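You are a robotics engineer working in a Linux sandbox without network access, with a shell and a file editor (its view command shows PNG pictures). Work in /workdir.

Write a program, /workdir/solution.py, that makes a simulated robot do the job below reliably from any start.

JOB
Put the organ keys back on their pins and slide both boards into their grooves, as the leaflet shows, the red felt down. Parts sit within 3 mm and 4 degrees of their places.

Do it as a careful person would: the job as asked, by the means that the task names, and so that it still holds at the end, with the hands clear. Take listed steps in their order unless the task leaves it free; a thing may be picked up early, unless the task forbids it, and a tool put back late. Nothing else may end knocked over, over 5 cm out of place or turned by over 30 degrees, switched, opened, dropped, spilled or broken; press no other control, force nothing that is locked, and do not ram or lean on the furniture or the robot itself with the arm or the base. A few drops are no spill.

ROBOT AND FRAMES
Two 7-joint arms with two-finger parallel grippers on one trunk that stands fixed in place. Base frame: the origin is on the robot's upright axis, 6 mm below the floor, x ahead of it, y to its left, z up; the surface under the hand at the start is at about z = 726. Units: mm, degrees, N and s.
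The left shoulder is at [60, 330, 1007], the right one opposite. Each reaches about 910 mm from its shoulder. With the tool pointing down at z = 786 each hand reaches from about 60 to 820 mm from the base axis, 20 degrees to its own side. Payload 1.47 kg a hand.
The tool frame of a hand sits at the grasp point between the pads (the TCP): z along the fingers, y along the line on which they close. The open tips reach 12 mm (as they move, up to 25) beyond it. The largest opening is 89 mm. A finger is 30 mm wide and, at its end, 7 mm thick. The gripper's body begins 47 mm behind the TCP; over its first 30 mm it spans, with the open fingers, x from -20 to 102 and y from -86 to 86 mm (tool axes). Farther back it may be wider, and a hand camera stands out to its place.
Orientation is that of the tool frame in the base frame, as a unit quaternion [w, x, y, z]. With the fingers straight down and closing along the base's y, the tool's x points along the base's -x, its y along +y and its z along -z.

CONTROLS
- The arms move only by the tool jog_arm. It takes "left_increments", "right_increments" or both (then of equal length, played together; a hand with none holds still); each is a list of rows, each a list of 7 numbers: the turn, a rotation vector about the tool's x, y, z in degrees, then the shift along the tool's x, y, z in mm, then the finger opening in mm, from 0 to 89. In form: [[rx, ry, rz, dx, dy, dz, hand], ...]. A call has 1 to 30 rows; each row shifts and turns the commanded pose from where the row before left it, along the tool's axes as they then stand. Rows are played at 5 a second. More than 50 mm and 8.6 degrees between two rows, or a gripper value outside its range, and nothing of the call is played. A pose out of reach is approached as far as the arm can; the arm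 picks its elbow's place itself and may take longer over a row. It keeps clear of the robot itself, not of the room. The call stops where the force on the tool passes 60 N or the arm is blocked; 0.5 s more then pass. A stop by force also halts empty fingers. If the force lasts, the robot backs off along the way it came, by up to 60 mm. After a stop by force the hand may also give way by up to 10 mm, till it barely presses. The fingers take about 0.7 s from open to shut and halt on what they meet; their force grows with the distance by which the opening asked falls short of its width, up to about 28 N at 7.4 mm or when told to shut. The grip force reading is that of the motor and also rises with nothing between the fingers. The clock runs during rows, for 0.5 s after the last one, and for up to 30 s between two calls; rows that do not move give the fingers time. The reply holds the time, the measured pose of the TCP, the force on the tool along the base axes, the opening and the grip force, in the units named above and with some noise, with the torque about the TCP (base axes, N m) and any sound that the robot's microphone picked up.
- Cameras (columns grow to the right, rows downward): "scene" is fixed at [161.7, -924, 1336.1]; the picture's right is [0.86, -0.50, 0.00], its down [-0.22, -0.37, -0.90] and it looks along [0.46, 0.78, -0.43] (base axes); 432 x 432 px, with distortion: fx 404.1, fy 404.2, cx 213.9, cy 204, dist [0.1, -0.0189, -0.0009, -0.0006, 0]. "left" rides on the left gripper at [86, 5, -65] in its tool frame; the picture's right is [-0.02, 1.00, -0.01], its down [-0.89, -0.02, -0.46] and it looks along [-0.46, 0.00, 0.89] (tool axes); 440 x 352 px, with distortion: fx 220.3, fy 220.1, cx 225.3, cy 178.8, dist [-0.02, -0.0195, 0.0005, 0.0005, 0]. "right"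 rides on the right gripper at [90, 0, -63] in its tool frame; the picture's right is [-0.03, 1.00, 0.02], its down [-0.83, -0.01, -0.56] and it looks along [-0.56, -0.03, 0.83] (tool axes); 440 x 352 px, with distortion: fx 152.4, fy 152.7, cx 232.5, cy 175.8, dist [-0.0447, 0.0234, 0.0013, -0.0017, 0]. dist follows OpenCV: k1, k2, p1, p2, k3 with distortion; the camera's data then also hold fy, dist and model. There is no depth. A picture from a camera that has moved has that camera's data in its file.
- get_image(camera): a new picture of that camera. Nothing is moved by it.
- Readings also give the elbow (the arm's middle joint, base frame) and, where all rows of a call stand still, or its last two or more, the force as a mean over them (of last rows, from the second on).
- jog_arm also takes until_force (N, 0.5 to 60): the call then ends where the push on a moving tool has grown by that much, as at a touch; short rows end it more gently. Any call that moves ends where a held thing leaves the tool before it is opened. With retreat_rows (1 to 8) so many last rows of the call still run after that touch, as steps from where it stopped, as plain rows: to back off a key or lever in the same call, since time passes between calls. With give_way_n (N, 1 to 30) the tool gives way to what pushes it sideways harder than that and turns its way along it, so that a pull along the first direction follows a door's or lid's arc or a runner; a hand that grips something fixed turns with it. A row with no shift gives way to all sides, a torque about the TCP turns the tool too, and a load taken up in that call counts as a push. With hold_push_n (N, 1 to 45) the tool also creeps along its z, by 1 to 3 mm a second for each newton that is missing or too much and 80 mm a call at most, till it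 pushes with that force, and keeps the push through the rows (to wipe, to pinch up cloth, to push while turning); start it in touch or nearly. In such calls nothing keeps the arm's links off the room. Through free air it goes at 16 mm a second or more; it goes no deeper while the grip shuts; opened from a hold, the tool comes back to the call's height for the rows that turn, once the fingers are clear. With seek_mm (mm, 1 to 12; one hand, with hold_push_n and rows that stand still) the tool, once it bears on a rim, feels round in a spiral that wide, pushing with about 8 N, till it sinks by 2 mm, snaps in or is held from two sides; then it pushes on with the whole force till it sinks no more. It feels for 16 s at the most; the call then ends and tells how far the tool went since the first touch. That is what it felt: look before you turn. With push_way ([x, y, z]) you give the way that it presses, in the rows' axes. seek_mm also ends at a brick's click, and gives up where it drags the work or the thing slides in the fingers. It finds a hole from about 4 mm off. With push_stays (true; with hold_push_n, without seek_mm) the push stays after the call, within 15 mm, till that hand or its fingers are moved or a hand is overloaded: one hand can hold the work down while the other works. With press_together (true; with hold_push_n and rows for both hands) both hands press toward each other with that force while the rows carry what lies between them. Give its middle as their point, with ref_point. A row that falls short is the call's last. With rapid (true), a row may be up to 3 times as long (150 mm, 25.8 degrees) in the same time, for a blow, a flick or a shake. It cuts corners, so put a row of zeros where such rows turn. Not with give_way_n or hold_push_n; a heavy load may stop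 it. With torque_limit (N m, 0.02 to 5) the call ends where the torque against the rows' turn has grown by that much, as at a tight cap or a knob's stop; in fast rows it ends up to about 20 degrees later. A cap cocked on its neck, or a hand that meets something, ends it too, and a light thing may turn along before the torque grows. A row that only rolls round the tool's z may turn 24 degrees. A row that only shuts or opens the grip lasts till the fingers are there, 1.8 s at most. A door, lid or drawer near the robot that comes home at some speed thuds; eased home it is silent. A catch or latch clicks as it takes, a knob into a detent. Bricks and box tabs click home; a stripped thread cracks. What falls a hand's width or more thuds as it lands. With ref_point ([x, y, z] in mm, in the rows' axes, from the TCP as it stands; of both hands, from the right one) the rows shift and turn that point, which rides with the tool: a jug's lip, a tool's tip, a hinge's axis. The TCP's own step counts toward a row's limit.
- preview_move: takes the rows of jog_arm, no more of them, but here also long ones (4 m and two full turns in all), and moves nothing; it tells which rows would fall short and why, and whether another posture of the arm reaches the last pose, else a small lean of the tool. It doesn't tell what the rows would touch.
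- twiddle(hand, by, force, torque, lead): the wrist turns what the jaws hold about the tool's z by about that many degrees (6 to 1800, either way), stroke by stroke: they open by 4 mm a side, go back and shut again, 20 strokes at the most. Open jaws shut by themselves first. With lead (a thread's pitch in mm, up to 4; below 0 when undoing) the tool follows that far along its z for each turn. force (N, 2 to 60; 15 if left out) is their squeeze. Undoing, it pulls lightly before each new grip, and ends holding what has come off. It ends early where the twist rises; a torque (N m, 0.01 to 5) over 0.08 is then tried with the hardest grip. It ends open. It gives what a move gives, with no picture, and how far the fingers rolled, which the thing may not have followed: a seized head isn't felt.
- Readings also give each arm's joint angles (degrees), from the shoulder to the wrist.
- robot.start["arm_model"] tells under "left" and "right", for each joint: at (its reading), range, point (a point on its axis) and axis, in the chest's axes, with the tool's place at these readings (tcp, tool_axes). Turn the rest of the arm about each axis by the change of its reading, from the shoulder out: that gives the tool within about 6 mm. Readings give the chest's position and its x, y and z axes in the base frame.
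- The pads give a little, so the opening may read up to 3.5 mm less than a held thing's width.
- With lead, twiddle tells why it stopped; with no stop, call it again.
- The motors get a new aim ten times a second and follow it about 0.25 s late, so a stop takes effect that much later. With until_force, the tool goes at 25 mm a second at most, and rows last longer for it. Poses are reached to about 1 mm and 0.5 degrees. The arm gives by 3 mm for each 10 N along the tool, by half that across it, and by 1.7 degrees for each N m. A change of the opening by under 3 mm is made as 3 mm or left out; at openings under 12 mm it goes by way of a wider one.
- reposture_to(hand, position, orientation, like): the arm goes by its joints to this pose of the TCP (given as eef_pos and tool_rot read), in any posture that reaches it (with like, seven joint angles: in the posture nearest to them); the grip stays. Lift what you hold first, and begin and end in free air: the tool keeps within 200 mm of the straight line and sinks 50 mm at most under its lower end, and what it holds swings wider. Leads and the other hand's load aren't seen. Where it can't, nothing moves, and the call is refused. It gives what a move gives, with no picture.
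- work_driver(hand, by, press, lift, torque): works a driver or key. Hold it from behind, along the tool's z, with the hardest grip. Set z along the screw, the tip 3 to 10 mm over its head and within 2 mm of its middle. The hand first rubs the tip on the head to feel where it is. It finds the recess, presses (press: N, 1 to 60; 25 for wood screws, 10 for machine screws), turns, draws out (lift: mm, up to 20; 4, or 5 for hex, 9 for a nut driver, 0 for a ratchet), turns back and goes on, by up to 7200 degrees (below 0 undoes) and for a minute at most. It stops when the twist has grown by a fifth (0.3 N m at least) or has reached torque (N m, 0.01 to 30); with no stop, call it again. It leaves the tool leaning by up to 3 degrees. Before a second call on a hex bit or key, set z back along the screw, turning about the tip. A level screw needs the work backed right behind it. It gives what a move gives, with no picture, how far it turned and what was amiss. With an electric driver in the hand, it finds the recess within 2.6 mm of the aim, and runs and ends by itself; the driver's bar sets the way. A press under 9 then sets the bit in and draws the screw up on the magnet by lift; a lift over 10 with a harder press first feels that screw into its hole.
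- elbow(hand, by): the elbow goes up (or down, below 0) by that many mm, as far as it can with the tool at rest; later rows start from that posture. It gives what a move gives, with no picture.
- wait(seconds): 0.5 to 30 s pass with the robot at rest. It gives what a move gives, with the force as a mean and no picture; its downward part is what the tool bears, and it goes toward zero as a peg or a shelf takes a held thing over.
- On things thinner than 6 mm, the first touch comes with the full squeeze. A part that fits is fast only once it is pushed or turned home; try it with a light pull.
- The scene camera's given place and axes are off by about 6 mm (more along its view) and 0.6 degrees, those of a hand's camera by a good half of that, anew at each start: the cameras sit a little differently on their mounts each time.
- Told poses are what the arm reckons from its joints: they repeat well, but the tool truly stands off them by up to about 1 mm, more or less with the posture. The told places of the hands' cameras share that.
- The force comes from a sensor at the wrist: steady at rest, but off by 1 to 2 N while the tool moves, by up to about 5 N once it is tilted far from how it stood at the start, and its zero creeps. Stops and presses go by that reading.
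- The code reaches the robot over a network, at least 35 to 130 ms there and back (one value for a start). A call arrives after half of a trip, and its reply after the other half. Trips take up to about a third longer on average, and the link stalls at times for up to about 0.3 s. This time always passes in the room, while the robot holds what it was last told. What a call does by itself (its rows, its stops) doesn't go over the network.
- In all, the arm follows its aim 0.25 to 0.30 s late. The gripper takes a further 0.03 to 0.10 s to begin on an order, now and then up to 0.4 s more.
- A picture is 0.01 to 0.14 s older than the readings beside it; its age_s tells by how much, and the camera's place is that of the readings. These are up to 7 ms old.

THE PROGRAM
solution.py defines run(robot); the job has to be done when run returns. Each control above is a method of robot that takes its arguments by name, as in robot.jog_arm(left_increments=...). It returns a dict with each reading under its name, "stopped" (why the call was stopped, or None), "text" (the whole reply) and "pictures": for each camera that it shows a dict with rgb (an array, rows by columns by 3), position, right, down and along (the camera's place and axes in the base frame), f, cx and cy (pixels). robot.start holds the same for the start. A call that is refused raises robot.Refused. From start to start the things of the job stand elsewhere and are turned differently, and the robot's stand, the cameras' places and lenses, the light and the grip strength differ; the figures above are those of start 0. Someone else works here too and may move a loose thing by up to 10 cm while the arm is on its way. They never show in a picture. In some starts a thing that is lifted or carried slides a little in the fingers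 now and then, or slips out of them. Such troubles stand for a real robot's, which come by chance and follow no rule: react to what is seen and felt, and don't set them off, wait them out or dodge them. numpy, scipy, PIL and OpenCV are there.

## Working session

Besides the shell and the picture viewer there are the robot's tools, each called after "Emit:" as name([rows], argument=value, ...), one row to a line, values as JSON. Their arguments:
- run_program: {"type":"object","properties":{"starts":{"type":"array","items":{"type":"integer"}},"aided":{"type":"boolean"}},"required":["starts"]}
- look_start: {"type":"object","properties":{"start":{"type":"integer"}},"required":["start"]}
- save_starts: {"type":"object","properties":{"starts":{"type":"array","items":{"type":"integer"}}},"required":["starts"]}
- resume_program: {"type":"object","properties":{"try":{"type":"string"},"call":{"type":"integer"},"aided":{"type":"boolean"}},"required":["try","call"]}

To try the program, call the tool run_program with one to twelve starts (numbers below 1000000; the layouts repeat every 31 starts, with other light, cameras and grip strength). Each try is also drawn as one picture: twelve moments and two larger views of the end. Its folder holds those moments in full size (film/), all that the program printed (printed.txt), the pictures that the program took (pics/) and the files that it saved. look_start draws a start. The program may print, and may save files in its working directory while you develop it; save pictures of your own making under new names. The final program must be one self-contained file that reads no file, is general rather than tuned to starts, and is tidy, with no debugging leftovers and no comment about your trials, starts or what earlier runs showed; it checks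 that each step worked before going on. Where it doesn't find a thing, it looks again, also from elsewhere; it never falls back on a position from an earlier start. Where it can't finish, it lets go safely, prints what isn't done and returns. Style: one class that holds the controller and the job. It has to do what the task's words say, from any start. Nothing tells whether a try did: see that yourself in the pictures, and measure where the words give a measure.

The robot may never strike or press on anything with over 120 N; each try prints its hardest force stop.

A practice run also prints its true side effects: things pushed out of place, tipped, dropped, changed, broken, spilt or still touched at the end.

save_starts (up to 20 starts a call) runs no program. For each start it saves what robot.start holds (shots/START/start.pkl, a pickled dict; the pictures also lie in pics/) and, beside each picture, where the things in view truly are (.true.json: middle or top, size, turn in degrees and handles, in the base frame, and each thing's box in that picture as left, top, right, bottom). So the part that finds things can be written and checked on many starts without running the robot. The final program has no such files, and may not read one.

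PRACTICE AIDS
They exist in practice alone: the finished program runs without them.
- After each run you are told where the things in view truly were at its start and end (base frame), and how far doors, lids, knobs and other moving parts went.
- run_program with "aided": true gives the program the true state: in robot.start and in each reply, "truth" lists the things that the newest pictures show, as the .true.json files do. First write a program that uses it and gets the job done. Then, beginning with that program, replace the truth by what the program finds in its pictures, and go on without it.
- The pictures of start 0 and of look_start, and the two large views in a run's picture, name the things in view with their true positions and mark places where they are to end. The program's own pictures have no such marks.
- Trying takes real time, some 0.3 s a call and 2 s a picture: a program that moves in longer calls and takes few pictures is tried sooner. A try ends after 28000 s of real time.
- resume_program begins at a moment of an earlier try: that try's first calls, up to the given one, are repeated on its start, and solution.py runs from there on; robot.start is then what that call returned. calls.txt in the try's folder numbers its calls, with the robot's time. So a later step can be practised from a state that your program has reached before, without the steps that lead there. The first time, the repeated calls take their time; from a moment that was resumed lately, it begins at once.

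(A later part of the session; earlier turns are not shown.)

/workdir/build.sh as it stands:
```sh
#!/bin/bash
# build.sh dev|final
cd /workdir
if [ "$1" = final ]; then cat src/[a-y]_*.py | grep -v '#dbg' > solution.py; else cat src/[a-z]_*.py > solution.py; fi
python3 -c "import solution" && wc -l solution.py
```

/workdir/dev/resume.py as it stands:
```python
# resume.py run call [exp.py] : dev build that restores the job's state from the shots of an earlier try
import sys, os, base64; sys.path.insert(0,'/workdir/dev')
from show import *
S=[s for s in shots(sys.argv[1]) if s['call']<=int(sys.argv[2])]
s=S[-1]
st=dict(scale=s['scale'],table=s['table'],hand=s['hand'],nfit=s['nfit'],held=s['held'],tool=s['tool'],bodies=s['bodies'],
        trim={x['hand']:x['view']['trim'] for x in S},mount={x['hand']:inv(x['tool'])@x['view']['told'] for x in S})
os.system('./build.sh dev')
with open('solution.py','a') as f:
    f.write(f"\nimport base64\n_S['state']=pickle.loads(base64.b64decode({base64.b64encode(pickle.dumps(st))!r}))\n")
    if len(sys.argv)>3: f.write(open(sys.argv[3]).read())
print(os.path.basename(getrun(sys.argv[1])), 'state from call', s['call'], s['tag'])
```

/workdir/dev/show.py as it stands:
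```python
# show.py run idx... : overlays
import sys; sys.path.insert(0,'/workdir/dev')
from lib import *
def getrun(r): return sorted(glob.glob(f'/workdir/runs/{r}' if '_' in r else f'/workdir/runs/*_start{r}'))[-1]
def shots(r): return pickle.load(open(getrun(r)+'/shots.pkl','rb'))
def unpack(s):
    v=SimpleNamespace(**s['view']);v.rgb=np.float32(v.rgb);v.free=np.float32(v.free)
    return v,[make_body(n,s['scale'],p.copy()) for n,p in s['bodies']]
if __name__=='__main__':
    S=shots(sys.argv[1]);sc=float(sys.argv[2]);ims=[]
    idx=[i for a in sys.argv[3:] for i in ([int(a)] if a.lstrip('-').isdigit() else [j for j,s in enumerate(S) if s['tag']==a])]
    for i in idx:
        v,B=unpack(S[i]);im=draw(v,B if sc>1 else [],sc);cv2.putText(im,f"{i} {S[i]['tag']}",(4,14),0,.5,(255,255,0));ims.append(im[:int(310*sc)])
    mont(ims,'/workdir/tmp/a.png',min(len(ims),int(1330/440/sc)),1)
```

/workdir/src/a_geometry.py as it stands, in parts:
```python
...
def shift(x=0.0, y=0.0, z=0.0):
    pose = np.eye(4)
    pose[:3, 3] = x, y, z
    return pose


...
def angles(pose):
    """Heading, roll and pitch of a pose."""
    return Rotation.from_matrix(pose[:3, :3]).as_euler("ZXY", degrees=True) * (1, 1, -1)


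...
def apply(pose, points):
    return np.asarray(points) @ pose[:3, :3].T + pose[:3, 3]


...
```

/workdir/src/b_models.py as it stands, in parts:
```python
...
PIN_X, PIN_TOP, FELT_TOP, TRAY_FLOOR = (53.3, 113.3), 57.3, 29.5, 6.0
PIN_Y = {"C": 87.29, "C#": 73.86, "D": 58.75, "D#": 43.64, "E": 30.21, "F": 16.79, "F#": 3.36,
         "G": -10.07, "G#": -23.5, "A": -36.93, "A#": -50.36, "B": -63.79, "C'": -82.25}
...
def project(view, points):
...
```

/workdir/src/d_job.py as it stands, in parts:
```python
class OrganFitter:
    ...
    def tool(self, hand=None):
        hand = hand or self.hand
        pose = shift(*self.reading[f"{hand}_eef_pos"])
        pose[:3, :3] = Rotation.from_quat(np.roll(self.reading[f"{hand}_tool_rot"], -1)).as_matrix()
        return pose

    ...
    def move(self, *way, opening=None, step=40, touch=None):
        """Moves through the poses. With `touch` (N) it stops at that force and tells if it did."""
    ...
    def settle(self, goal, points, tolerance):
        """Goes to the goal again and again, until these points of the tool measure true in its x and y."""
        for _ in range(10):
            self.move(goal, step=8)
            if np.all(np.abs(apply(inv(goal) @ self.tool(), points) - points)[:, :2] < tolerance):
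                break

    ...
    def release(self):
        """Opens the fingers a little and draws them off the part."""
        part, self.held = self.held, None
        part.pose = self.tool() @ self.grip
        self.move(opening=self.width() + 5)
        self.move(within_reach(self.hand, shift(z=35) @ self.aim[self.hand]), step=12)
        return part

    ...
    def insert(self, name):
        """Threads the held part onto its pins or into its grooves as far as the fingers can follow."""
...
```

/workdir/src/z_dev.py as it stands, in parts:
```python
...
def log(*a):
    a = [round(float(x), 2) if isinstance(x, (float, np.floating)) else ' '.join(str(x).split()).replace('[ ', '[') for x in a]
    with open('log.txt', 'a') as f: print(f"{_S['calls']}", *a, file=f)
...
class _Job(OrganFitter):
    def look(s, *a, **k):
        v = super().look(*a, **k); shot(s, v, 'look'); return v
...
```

View /workdir/tmp/a.png

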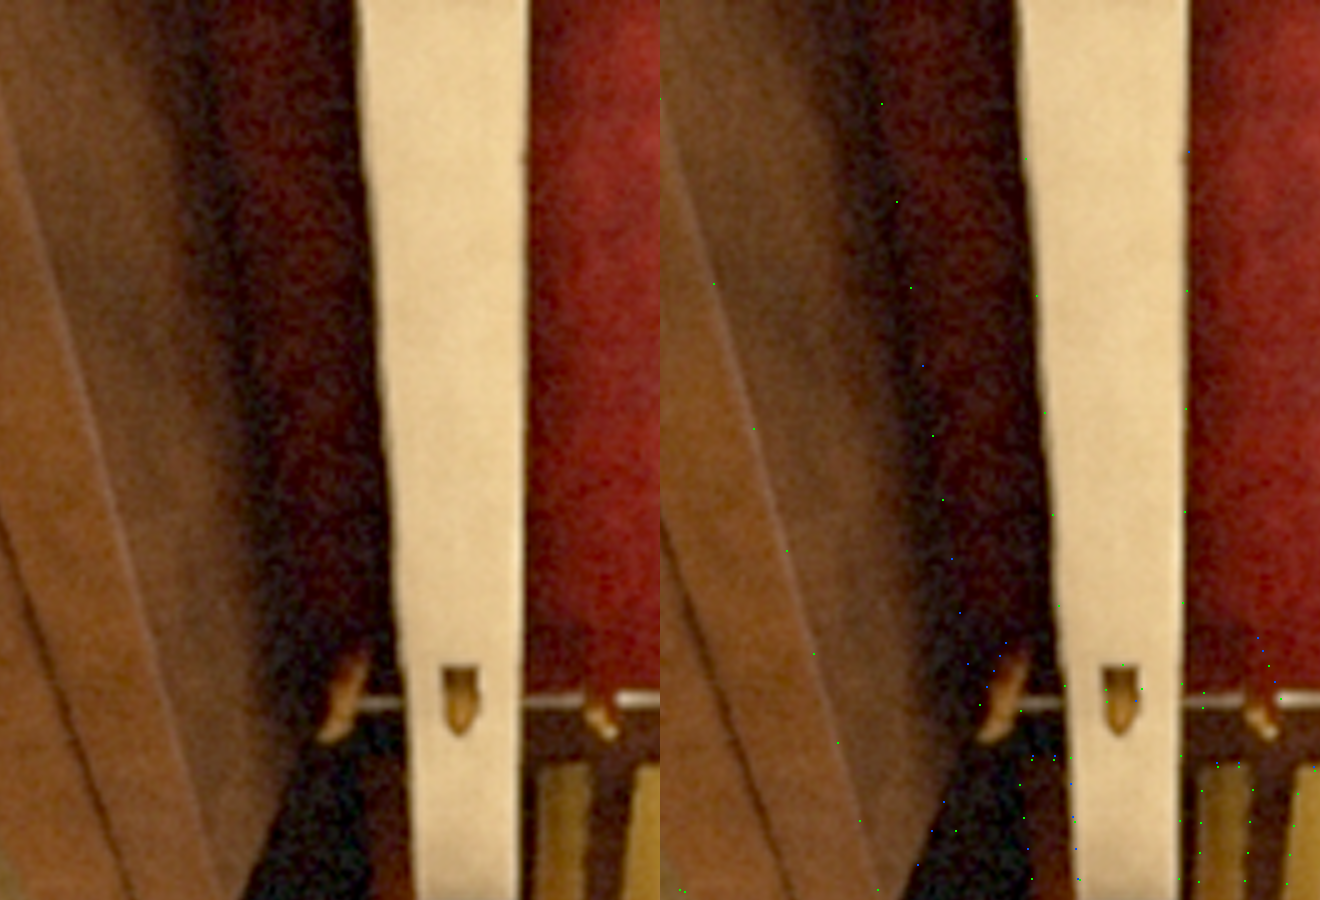

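```bash
cd /workdir; ls runs | tail -3; for r in 011_start0 011_start1 011_start2 011_start4 012_start2; do echo == $r; grep -B1 ' insert ' runs/$r/log.txt | grep -v '^--' | sed -e 's/ q \[[^]]*\]//' -e 's/mv . \[[^]]*\]//' -e 's/stopped in.*/TOUCH/' | paste - - | cut -c1-230 | tail -7; done
```

```text
012_start4
013_start0
014_start0
== 011_start0
203  err [-0.29 0.27 0.77 -0.18 0.13 -0.04] w 11.9 F [-0.1, -0.1, 0.2] [0.01, -0.03, 0.02] None	203 insert A# 0 entry 27.76 end 14.5 at [-0.09 0.49 14.68] [-0.35 0.25 -1.58]
236  err [-0.42 -0.32 3.37 -0.13 -0.11 0.24] w 12.2 F [-0.3, -0.2, 0.4] [0.0, -0.16, -0.03] TOUCH	236 insert C 0 entry 27.76 end 19.5 at [-0.27 -0.3 22.75] [-0.14 -0.23 -1.25]
264  err [0.9 -0.61 8.92 -0.19 0.19 0.59] w 15.6 F [0.0, -0.3, 1.4] [-0.02, -0.16, 0.01] TOUCH	264 insert D 0 entry 27.76 end 20.5 at [1.49 -0.15 29.41] [-0.27 0.22 -0.88]
278  err [0.28 0.08 10.43 -0.24 0.33 0.42] w 15.6 F [-0.2, -0.1, 1.3] [-0.02, -0.12, 0.0] TOUCH	278 insert D 1 entry 27.76 end 20.5 at [0.45 0.41 30.47] [-0.13 0.28 -1.09]
288  err [1.25 0.23 9.86 -0. 0.18 0.58] w 15.6 F [0.4, -0.4, 2.5] [-0.04, -0.37, -0.02] TOUCH	288 insert D 2 entry 27.76 end 20.0 at [1.36 0.43 29.89] [-0.01 0.41 -0.92]
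295  err [-0.78 -0.13 10.36 -0.14 0.15 -0.11] w 15.6 F [-2.1, 0.3, 1.5] [-0.03, -0.11, 0.01] TOUCH	295 insert D 3 entry 27.76 end 20.0 at [-0.81 0.02 30.21] [-0.17 0.08 -1.58]
296 shot 64 low	296 Traceback (most recent call last): File "solution.py", line 828, in run try: job.run() ~~~~~~~^^ File "solution.py", line 793, in run self.insert(name) ~~~~~~~~~~~^^^^^^ File "solution.py", line 777, in insert 
== 011_start1
70  err [0.86 0.67 3.68 -0.2 0.06 0.38] w 11.6 F [-0.3, -0.9, 0.9] [-0.08, -0.24, -0.07] TOUCH	70 insert C# 0 entry 26.14 end 4.0 at [0.86 0.85 7.76] [-0.17 0.1 -1.07]
== 011_start2
58  err [0.03 0.09 -1.4 0.02 0.07 0.17] w 11.5 F [0.1, -0.2, 0.5] [0.03, 0.06, 0.0] None	58 insert C# 0 entry 26.31 end 4.0 at [0.12 0.01 2.94] [0.04 0.13 -1.16]
89  err [-1.04 -0.02 0.08 0.22 0.1 -0.02] w 11.5 F [0.3, -0.1, 0.6] [-0.04, -0.07, -0.04] None	89 insert D# 0 entry 26.31 end 4.0 at [-0.95 -0.28 4.03] [0.44 0.21 -1.65]
117  err [-0.7 0.32 0.32 0.11 -0.02 0.14] w 11.5 F [-0.1, -0.2, 0.0] [-0.03, 0.0, -0.04] None	117 insert F# 0 entry 26.31 end 4.0 at [-0.54 0.1 3.74] [0.23 -0.05 -1.23]
152  err [-0.33 -0.33 0.49 0.04 0.03 0.22] w 11.5 F [0.2, 1.6, 1.5] [0.07, -0.15, 0.18] None	152 insert G# 0 entry 26.31 end 13.5 at [-0.13 -0.16 13.53] [0.07 0.06 -1.29]
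180  err [-0.21 -0.43 -1.23 0.08 0.1 -0.1 ] w 11.5 F [-0.1, -0.1, 0.3] [0.01, 0.0, 0.01] None	180 insert A# 0 entry 26.31 end 12.5 at [-0.38 -0.48 11.66] [0.17 0.19 -1.7 ]
209  err [0.15 -0.16 1.91 0.14 -0.04 0.49] w 11.5 F [-1.9, 0.9, 2.6] [0.03, -0.21, 0.08] None	209 insert C 0 entry 26.31 end 19.5 at [0.18 0.12 21.29] [0.04 -0.17 -1.1 ]
237  err [-0.14 -0.13 -0.16 0.07 -0.08 -0.02] w 14.8 F [-0.2, 0.1, -0.3] [-0.02, -0.02, 0.01] None	237 insert D 0 entry 26.31 end 20.0 at [-0.38 -0.22 20.03] [0.15 -0.17 -1.53]
== 011_start4
160  err [-0.29 -0. -0.19 -0. -0.11 -0. ] w 11.5 F [0.2, 0.0, 0.1] [0.0, 0.04, 0.0] None	160 insert G# 0 entry 26.78 end 12.0 at [-0.3 -0.04 11.7 ] [-0. -0.22 -1.5 ]
192  err [-0.29 0.21 0.85 -0.11 0.01 -0.05] w 11.5 F [0.3, 0.1, -0.3] [-0.02, 0.05, 0.0] None	192 insert A# 0 entry 26.78 end 12.5 at [-0.39 0.33 13. ] [-0.21 0.03 -1.6 ]
221  err [-0.63 -0.18 1.54 -0.08 0.05 0.1 ] w 11.8 F [-2.9, 1.6, 2.2] [-0.03, -0.11, 0.09] None	221 insert C 0 entry 26.78 end 26.78 at [-0.77 0.02 28.38] [-0.16 -0.01 -1.4 ]
231  err [-0.08 -0.17 -0.14 -0.02 -0.05 0.22] w 11.8 F [-1.6, -0.5, 1.8] [-0.07, -0.13, -0.13] None	231 insert C 1 entry 26.78 end 26.78 at [0.42 -0.24 26.12] [-0.04 -0. -1.3 ]
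240  err [0.03 -0.24 0.29 0.05 -0. 0.14] w 11.8 F [-1.0, 0.2, 1.5] [-0.04, 0.0, -0.05] None	240 insert C 2 entry 26.78 end 26.78 at [0.37 -0.28 26.15] [0.09 -0.02 -1.34]
247  err [-0.07 0.15 0.92 -0.07 -0.02 0.02] w 11.8 F [-3.2, 0.0, 1.3] [-0.03, 0.03, -0.08] None	247 insert C 3 entry 26.78 end 26.78 at [-0.12 0.2 27.43] [-0.02 -0.05 -1.58]
248 shot 56 low	248 Traceback (most recent call last): File "solution.py", line 828, in run try: job.run() ~~~~~~~^^ File "solution.py", line 793, in run self.insert(name) ~~~~~~~~~~~^^^^^^ File "solution.py", line 777, in insert 
== 012_start2
65  err [-0.06 -0.03 -1.08 -0.06 0.03 -0.14] w 11.5 F [0.1, 0.0, 0.5] [0.0, 0.06, 0.0] None	65 insert C# 0 entry 26.28 end 4.0 at [0.16 -0.07 2.64] [-0.12 0.05 -1.67]
100  err [-1.32 0.37 -0.78 -0.08 -0.06 -0.04] w 11.5 F [0.1, -0.1, 0.2] [0.01, 0.03, 0.0] None	100 insert D# 0 entry 26.28 end 4.0 at [-0.96 0.38 3.26] [-0.04 -0.12 -1.58]
130  err [-0.7 -0.15 -0.5 0.15 0. -0.11] w 11.5 F [0.2, 0.0, -0.2] [0.02, 0.05, 0.0] None	130 insert F# 0 entry 26.28 end 4.0 at [-0.6 -0.28 3.79] [0.19 0. -1.72]
162  err [-0.58 -0.06 -0.71 0.06 0.22 -0.07] w 11.5 F [0.2, 0.1, -0.1] [-0.03, 0.04, -0.01] None	162 insert G# 0 entry 26.28 end 12.5 at [-0.11 0.01 11.78] [0.11 0.43 -1.63]
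193  err [-0.57 -0.01 -0.5 -0.11 0.12 -0.09] w 11.5 F [0.2, -0.4, 0.2] [0.05, 0.04, 0.01] None	193 insert A# 0 entry 26.28 end 11.5 at [-0.22 0.22 11.16] [-0.21 0.12 -1.69]
224  err [0.31 0.19 1.17 -0.08 -0.03 0.26] w 11.5 F [-0.4, 0.4, 1.5] [0.0, -0.16, 0.03] None	224 insert C 0 entry 26.28 end 20.0 at [0.06 0.25 21.17] [-0.05 -0.04 -1.32]
244  err [-0.09 0.71 -10.05 0. -0. -0.12] w 4.0 F [-0.3, -0.6, -0.4] [0.08, -0.03, 0.03] TOUCH	244 Traceback (most recent call last): File "solution.py", line 852, in run self.insert(name) if plan.final else self.set_down() ~~~~~~
```

```bash
cd /workdir && cat > tmp/e1.py <<'E'
def exp(job):
    for name in ['F','E','D','C']:
        seat=job.seat(name,'left'); R=seat[:3,:3]
        over=lambda h: seat@shift(-.4,-.3,h)@inv(job.grip)
        job.move(shift(z=job.table+108-job.aim['left'][2,3])@job.aim['left'],over(45),step=10)
        job.settle(over(31),apply(job.grip,[(53,0,0),(113,0,0)]),(.35,.25))
        for i in range(12):
            job.move(shift(z=-1)@job.aim['left'])
            left=inv(seat)@job.tool()@job.grip
            F=np.array(job.reading['left_ft_force'])@R
            if i>2: log('h',name,apply(left,[(53.3,0,0),(113.3,0,0)]).ravel(),F,np.array(job.reading['left_moment'])@R)
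            if F[2]>2: break
        if name=='C': break
        for i in range(5):
            job.move(shift(z=2)@job.aim['left'])
            log('up',np.array(job.reading['left_ft_force'])@R,np.array(job.reading['left_moment'])@R)
    job.fitted.append(job.release())
    hd=angles(job.frame.pose)[0]
    for x,y,z,h,t in [(70,3,200,0,0),(-63,-8,190,0,0),(-63,-110,170,90,25),(80,-110,190,90,25)]:
        job.look(*apply(seat,(x,y,0))[:2],z,hd+h,t)
E
python3 dev/resume.py 012_start0 230 tmp/e1.py
```

```text
908 solution.py
012_start0 state from call 222 aim
```

Emit:
resume_program(try="012_start0", call=230)

```text
start 0: the program ran to its end; ended at 539 s after 92 calls; force stops 0; side effects: the hand isn't clear of octave as; picture: runs/015_start0/film.png
truly, at the start (base frame, mm): key frame middle [617.0, -38.0, 763.0], turned -101.0 degrees; white organ key middle [686.0, 314.0, 741.0], turned 80.0 degrees; black organ key middle [629.0, -250.0, 747.0], turned 103.0 degrees; white organ key middle [670.0, 222.0, 741.0], turned 80.0 degrees; black organ key middle [620.0, -305.0, 747.0], turned 95.0 degrees; white organ key middle [640.0, -457.0, 741.0], turned 99.0 degrees; white organ key middle [669.0, 129.0, 741.0], turned 73.0 degrees; black organ key middle [633.0, -332.0, 747.0], turned 95.0 degrees; white organ key middle [697.0, 348.0, 741.0], turned 85.0 degrees; black organ key middle [821.0, 218.0, 747.0], turned -10.0 degrees; white organ key middle [661.0, 175.0, 741.0], turned 80.0 degrees; black organ key middle [655.0, -402.0, 747.0], turned 101.0 degrees; white organ key middle [681.0, 281.0, 741.0], turned -97.0 degrees; white organ key middle [635.0, -502.0, 741.0], turned 99.0 degrees; low front board middle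 [768.0, -383.0, 743.0], turned 102.0 degrees; felted stop board middle [628.0, -367.0, 750.0], turned -172.0 degrees
truly, at the end (base frame, mm): key frame middle [617.0, -38.0, 763.0], turned -101.0 degrees; white organ key middle [640.0, 41.0, 785.0], turned -101.0 degrees; black organ key middle [664.0, 27.0, 770.0], turned -101.0 degrees; white organ key middle [670.0, 222.0, 741.0], turned 80.0 degrees; black organ key middle [650.0, -41.0, 770.0], turned -102.0 degrees; white organ key middle [640.0, -457.0, 741.0], turned 99.0 degrees; white organ key middle [669.0, 129.0, 741.0], turned 73.0 degrees; black organ key middle [644.0, -68.0, 770.0], turned -101.0 degrees; white organ key middle [697.0, 348.0, 741.0], turned 85.0 degrees; black organ key middle [640.0, -94.0, 770.0], turned -101.0 degrees; white organ key middle [661.0, 175.0, 741.0], turned 80.0 degrees; black organ key middle [658.0, -2.0, 770.0], turned -101.0 degrees; white organ key middle [681.0, 281.0, 741.0], turned -97.0 degrees; white organ key middle [635.0, -502.0, 741.0], turned 99.0 degrees; low front board middle [768.0, -383.0, 743.0], turned 102.0 degrees; felted stop board middle [628.0, -367.0, 750.0], turned -172.0 degrees
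```

```bash
cd /workdir && W=420 ./L 0 0 999 | cut -c1-420
```

```text
6 h F [53.21 -0.16 26.76 113.21 -0.31 26.37] [0.14 -0.18 0.3 ] [0.04 0.02 0.04]
7 h F [52.93 -0.31 25.46 112.93 -0.47 25.07] [0 0 0.2] [0.01 -0.01 0.03]
8 h F [53.01 -0.2 24.46 113.01 -0.35 24.07] [0.02 -0.1 0.3 ] [0.01 0 0.03]
9 h F [53.03 -0.3 23.16 113.03 -0.45 22.77] [-0.16 -0.23 0.1 ] [0.05 -0.02 0.02]
10 h F [52.83 -0.33 22.06 112.83 -0.49 21.67] [0.02 -0.1 0.1 ] [0.01 0 0.03]
11 h F [53.07 -0.49 21.16 113.07 -0.64 20.77] [0.06 -0.29 0.1 ] [-0.02 0 0.01]
12 h F [52.8 -0.14 19.86 112.79 -0.29 19.47] [0.1 -0.49 0.3 ] [0.03 0.01 0.01]
13 h F [53.02 -0.27 19.48 113.02 -0.42 19.09] [0.14 -0.18 1.5 ] [-0.01 -0.06 0.01]
14 h F [53.02 -0.27 19.38 113.02 -0.42 18.99] [-0.86 0.24 2.8 ] [-0.01 -0.05 0.01]
15 up [-0.06 -0.22 0 ] [-0.01 -0.01 0.01]
16 up [0 0 0.1] [0.02 0.01 0.02]
17 up [-0.18 -0.14 0.1 ] [0.01 -0.02 0.02]
18 up [-0.29 -0.06 0.1 ] [0 -0.05 0.02]
19 up [-0.2 -0.04 0 ] [0 -0.03 0.01]
27 h E [52.58 -0.34 26.91 112.58 0 26.75] [-0.1 -0.02 0.4 ] [0 -0.02 0.02]
28 h E [52.46 -0.26 25.71 112.46 0.08 25.55] [-0.12 0.08 0.3 ] [-0.01 -0.02 0.03]
29 h E [52.46 -0.26 24.61 112.46 0.08 24.45] [-0.1 -0.02 0.4 ] [0.01 -0.04 0.03]
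30 h E [52.56 -0.31 24.82 112.56 0.03 24.68] [0 0 0.3] [0.01 -0.01 0.02]
31 h E [52.34 -0.18 23.61 112.34 0.16 23.45] [-0.06 -0.22 0.4 ] [0.03 -0.01 0.02]
32 h E [52.27 -0.5 22.32 112.27 -0.3 22.18] [0.06 -0.29 0.4 ] [0 -0.02 0 ]
33 h E [52.41 -0.68 21.52 112.41 -0.47 21.38] [0.21 -0.57 0.6 ] [-0.01 -0.05 -0.03]
34 h E [52.35 -0.89 20.32 112.35 -0.69 20.18] [-0.08 -0.63 0.2 ] [-0.01 -0.03 -0.04]
35 h E [52.71 -0.76 19.7 112.71 -0.79 19.43] [0.19 -1.49 1.2 ] [-0.02 -0.04 -0.12]
36 up [-0.4 -1.1 -0.2] [-0.02 0 -0.1 ]
37 up [-0.39 -0.08 0.1 ] [0 -0.07 0.02]
38 up [-0.2 -0.04 0.3 ] [0.01 -0.03 0.03]
39 up [-0.12 0.08 0.3 ] [-0.02 -0.02 0.02]
40 up [-0.14 0.18 0.1 ] [-0.03 -0.03 0.03]
46 h D [52.97 -0.35 27.11 112.97 -0.5 27.33] [-0.02 0.1 0.5 ] [-0.02 -0.01 0.02]
47 h D [53.09 -0.43 26.01 113.09 -0.58 26.23] [-0.14 0.18 0.3 ] [-0.02 -0.04 0.01]
48 h D [53.13 -0.62 24.71 113.13 -0.78 24.93] [-0.2 -0.04 0.2 ] [0 -0.04 0.01]
49 h D [53.13 -0.62 24.91 113.13 -0.78 25.13] [-0.02 0.1 0.3 ] [-0.01 -0.01 0.02]
50 h D [53.19 -0.41 23.51 113.19 -0.56 23.73] [-0.14 0.18 0.3 ] [-0.03 -0.03 0.02]
51 h D [53.07 -0.33 22.31 113.07 -0.48 22.53] [-0.16 0.27 0.2 ] [-0.02 -0.04 0.03]
52 h D [53.13 -0.11 21.11 113.13 -0.27 21.33] [-0.29 -0.06 0.2 ] [0.01 -0.05 0.02]
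53 h D [53.15 -0.21 20.21 113.15 -0.36 20.43] [-0.55 0.2 1.7 ] [0.01 0.01 0.03]
54 h D [53.24 -0.12 20.1 113.24 -0.28 20.31] [-0.43 0.12 3.3 ] [-0.02 0.03 0.03]
55 up [-0.12 0.08 0.3 ] [0 -0.02 0.02]
56 up [-0.29 -0.06 0.3 ] [0.02 -0.05 0.02]
57 up [-0.29 -0.06 0.1 ] [0.01 -0.05 0.02]
58 up [-0.18 -0.14 0.4 ] [0.03 -0.04 0.03]
59 up [0 0 0.2] [0.01 0 0.02]
72 h C [53.04 0.67 27.51 113.04 0.88 27.36] [-0.37 -0.18 0.1 ] [0.02 -0.05 0.01]
73 h C [52.79 0.42 26.31 112.79 0.62 26.16] [-0.43 0.12 0.3 ] [-0.03 -0.08 0.01]
74 h C [53.1 0.38 25.01 113.1 0.58 24.86] [-0.39 -0.08 0.2 ] [0.01 -0.06 0.01]
75 h C [52.79 0.42 24.01 112.79 0.62 23.86] [-0.37 -0.18 0.3 ] [0 -0.06 0 ]
76 h C [52.81 0.2 23.01 112.81 0.28 22.85] [-0.16 -0.23 0.6 ] [-0.02 -0.05 -0.02]
77 h C [52.94 0.02 21.81 112.94 0.11 21.65] [-0.14 -0.33 0.7 ] [-0.05 -0.07 -0.05]
78 h C [53.29 -0.33 21.44 113.29 -0.24 21.4 ] [-0.1 -0.53 1.4 ] [-0.02 -0.04 -0.05]
79 h C [53.29 -0.33 21.34 113.29 -0.24 21.3 ] [2.23 -0.99 1.5 ] [-0.02 -0.04 -0.05]
80 h C [53.26 -0.34 21.26 113.26 -0.25 21.34] [1.14 -0.59 3.3 ] [-0.02 -0.1 -0.05]
90 END clock 538.5 real 153.15 cpu 0.75
```

```bash
cd /workdir && python3 - <<'E'
import sys; sys.path.insert(0,'dev')
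from show import *
S=shots('015_start0')
ims=[]
g=lambda v:np.uint8(255*(v.rgb[...,::-1]/255)**.55)
for s in S:
    v,B=unpack(s)
    ims.append(cv2.resize(g(v),None,fx=3,fy=3,interpolation=cv2.INTER_CUBIC))
ims=[ims[0][150:750,350:1010],ims[1][250:850,350:1010],ims[2][250:750,350:1010],ims[3][250:750,350:1010]]
cv2.imwrite('tmp/a.png',np.vstack([np.hstack(ims[:2]),np.hstack(ims[2:])]))
E
```

```text
(no output)
```

View /workdir/tmp/a.png

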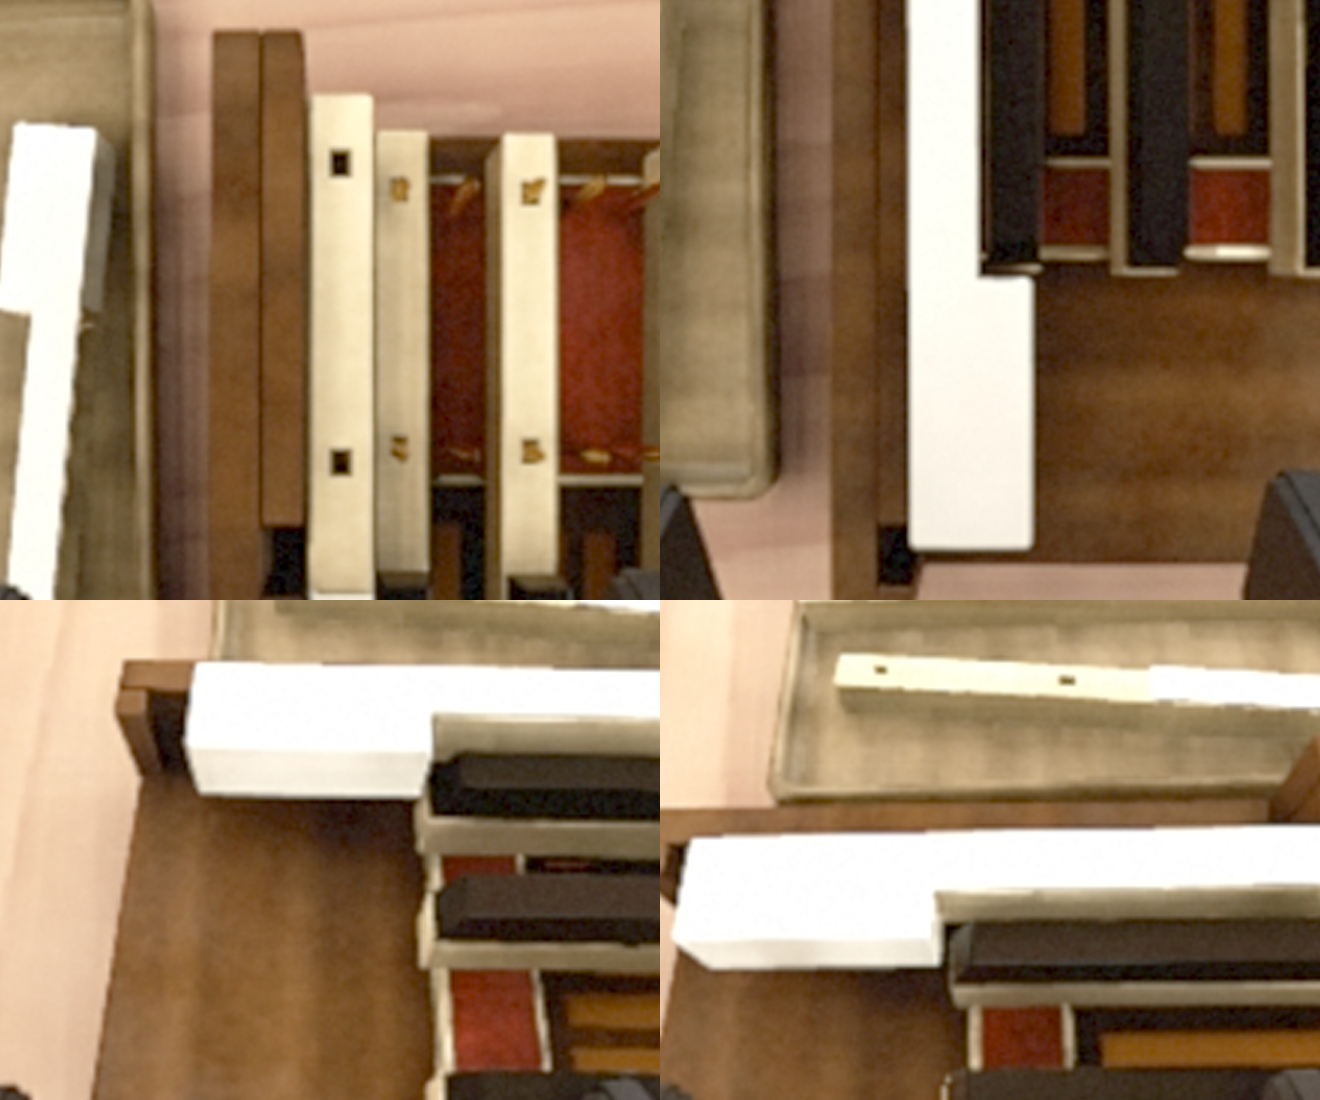

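```bash
cd /workdir && python3 - <<'E'
import sys; sys.path.insert(0,'dev')
from show import *
S=shots('012_start0')
ims=[]
g=lambda v:np.uint8(255*(v.rgb[...,::-1]/255)**.5)
sel=[i for i,s in enumerate(S) if s['tag']=='low'][1:3]
for i in sel:
    v,B=unpack(S[i]); F=B[0]; k=S[i]['scale']
    im=cv2.resize(g(v),None,fx=5,fy=5,interpolation=cv2.INTER_CUBIC)
    for n in ('C','D','E'):
        for x in PIN_X:
            for z in (FELT_TOP,PIN_TOP):
                p=project(v,apply(F.pose,np.array([[x,PIN_Y[n],z]])*k))[0]
                cv2.circle(im,(int(p[0]*5+2),int(p[1]*5+2)),2,(0,255,0),-1)
    ims.append(im[0:900,350:1010])
cv2.imwrite('tmp/a.png',np.hstack(ims))
E
```

```text
(no output)
```

View /workdir/tmp/a.png

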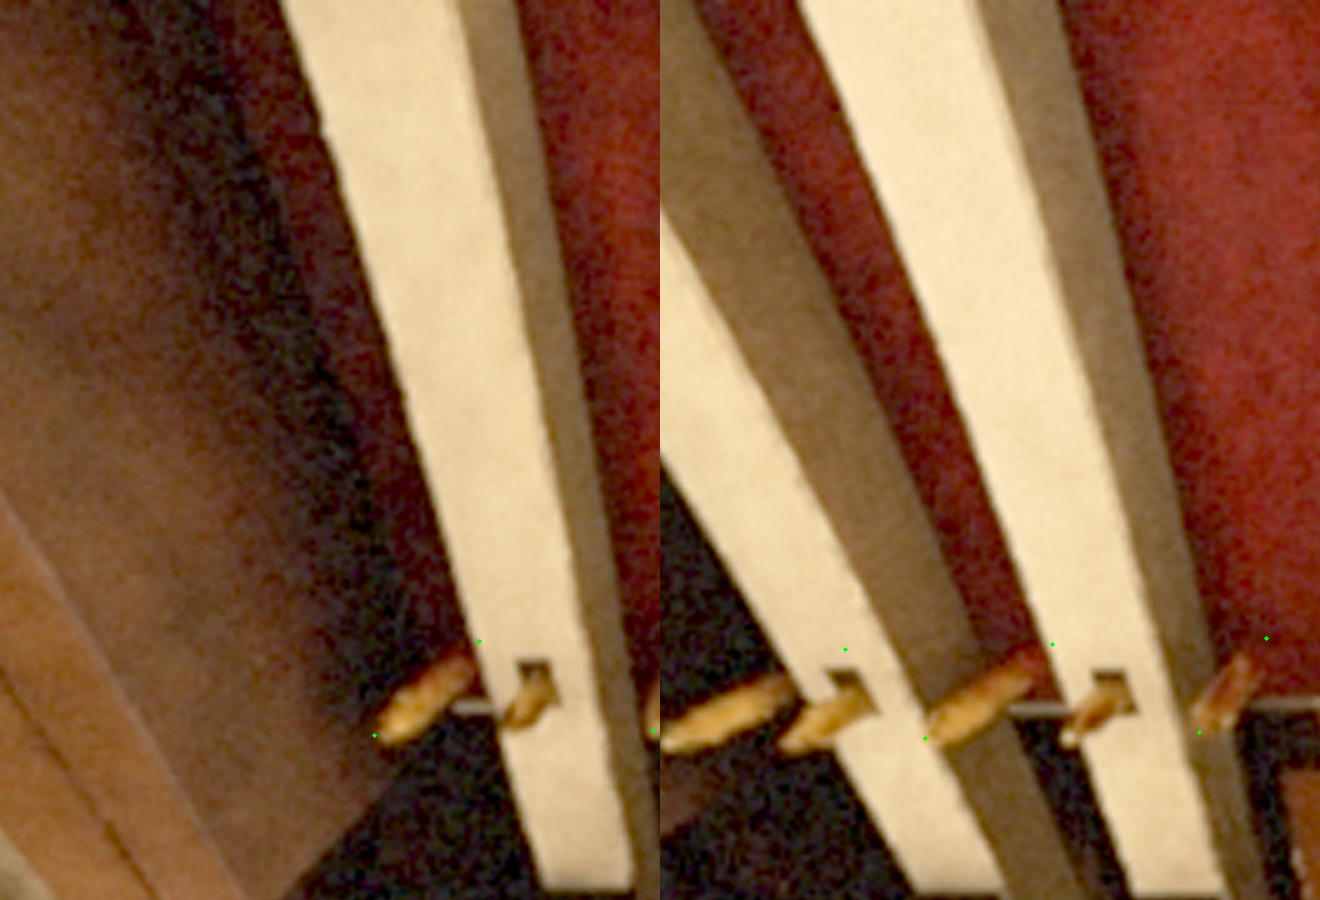

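```bash
cd /workdir; grep -e found -e calibrated runs/012_start4/log.txt | head -18 | cut -c1-110; python3 - <<'E'
import sys; sys.path.insert(0,'dev')
from show import *
S=shots('012_start4')
print([(i,s['call'],s['tag']) for i,s in enumerate(S) if 190<s['call']<260])
E
```

```text
15 calibrated 0.37 724.2 [676.1 48.63 724.2 ] 0.95 [2.7 1.81 2.07] [1.84 -0.57 -0.74]
28 calibrated 0.47 723.6 [595.31 58.59 723.6 ] 0.96 [-0.96 2.52 -3.96] [0.02 -0.2 -0.37]
49 found F 0.47 [764.03 411.23 725.17] [166.25 0. -0.03]
49 found D 0.61 [757.84 324.17 726.02] [175.5 0. 0. ]
49 found C 0.47 [710.34 208.67 730.56] [159.37 0.01 -0.02]
49 found A 0.49 [746.88 245.33 729.06] [164.59 0. -0.02]
49 found G 0.47 [779.96 460.6 723.53] [172.92 0. -0.02]
49 found B 0.56 [758.47 369.22 725.98] [-10.05 0. -0.04]
49 found D# 0.5 [635.21 -264.85 728.88] [7.86 0.01 0.02]
49 found C' 0.63 [672.31 -402.87 730.5 ] [174.56 0. -0. ]
49 found C# 0.58 [704.38 -147.04 728.67] [178.7 0. 0. ]
49 found G# 0.53 [693.96 -209.81 728.61] [178.63 0. 0.03]
49 found F# 0.56 [704.23 -176.58 728.78] [-177.61 -0. 0.02]
49 found E 0.64 [676.85 -347.8 730.31] [-173.72 -0. -0.02]
49 found A# 0.57 [696.64 -302.3 729. ] [-177.65 0. 0.04]
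49 found front board 0.74 [803.64 -252.05 728.85] [92.74 -0.01 -0. ]
49 found stop board 0.3 [812.31 -244.06 732.19] [92.68 0.01 0. ]
222 found B 0.39 [763.18 411.36 725.47] [166.16 0. -0.01]
[(53, 191, 'look'), (54, 191, 'after'), (55, 196, 'look'), (56, 196, 'after'), (57, 203, 'look'), (58, 205, 'look'), (59, 207, 'look'), (60, 209, 'look'), (61, 211, 'look'), (62, 214, 'look'), (63, 216, 'look'), (64, 218, 'look'), (65, 220, 'look'), (66, 222, 'look'), (67, 224, 'pick'), (68, 228, 'look'), (69, 230, 'look'), (70, 232, 'look'), (71, 234, 'look'), (72, 236, 'look'), (73, 239, 'look'), (74, 241, 'look'), (75, 243, 'look'), (76, 245, 'look'), (77, 247, 'look'), (78, 250, 'pick'), (79, 257, 'look'), (80, 259, 'look')]
```

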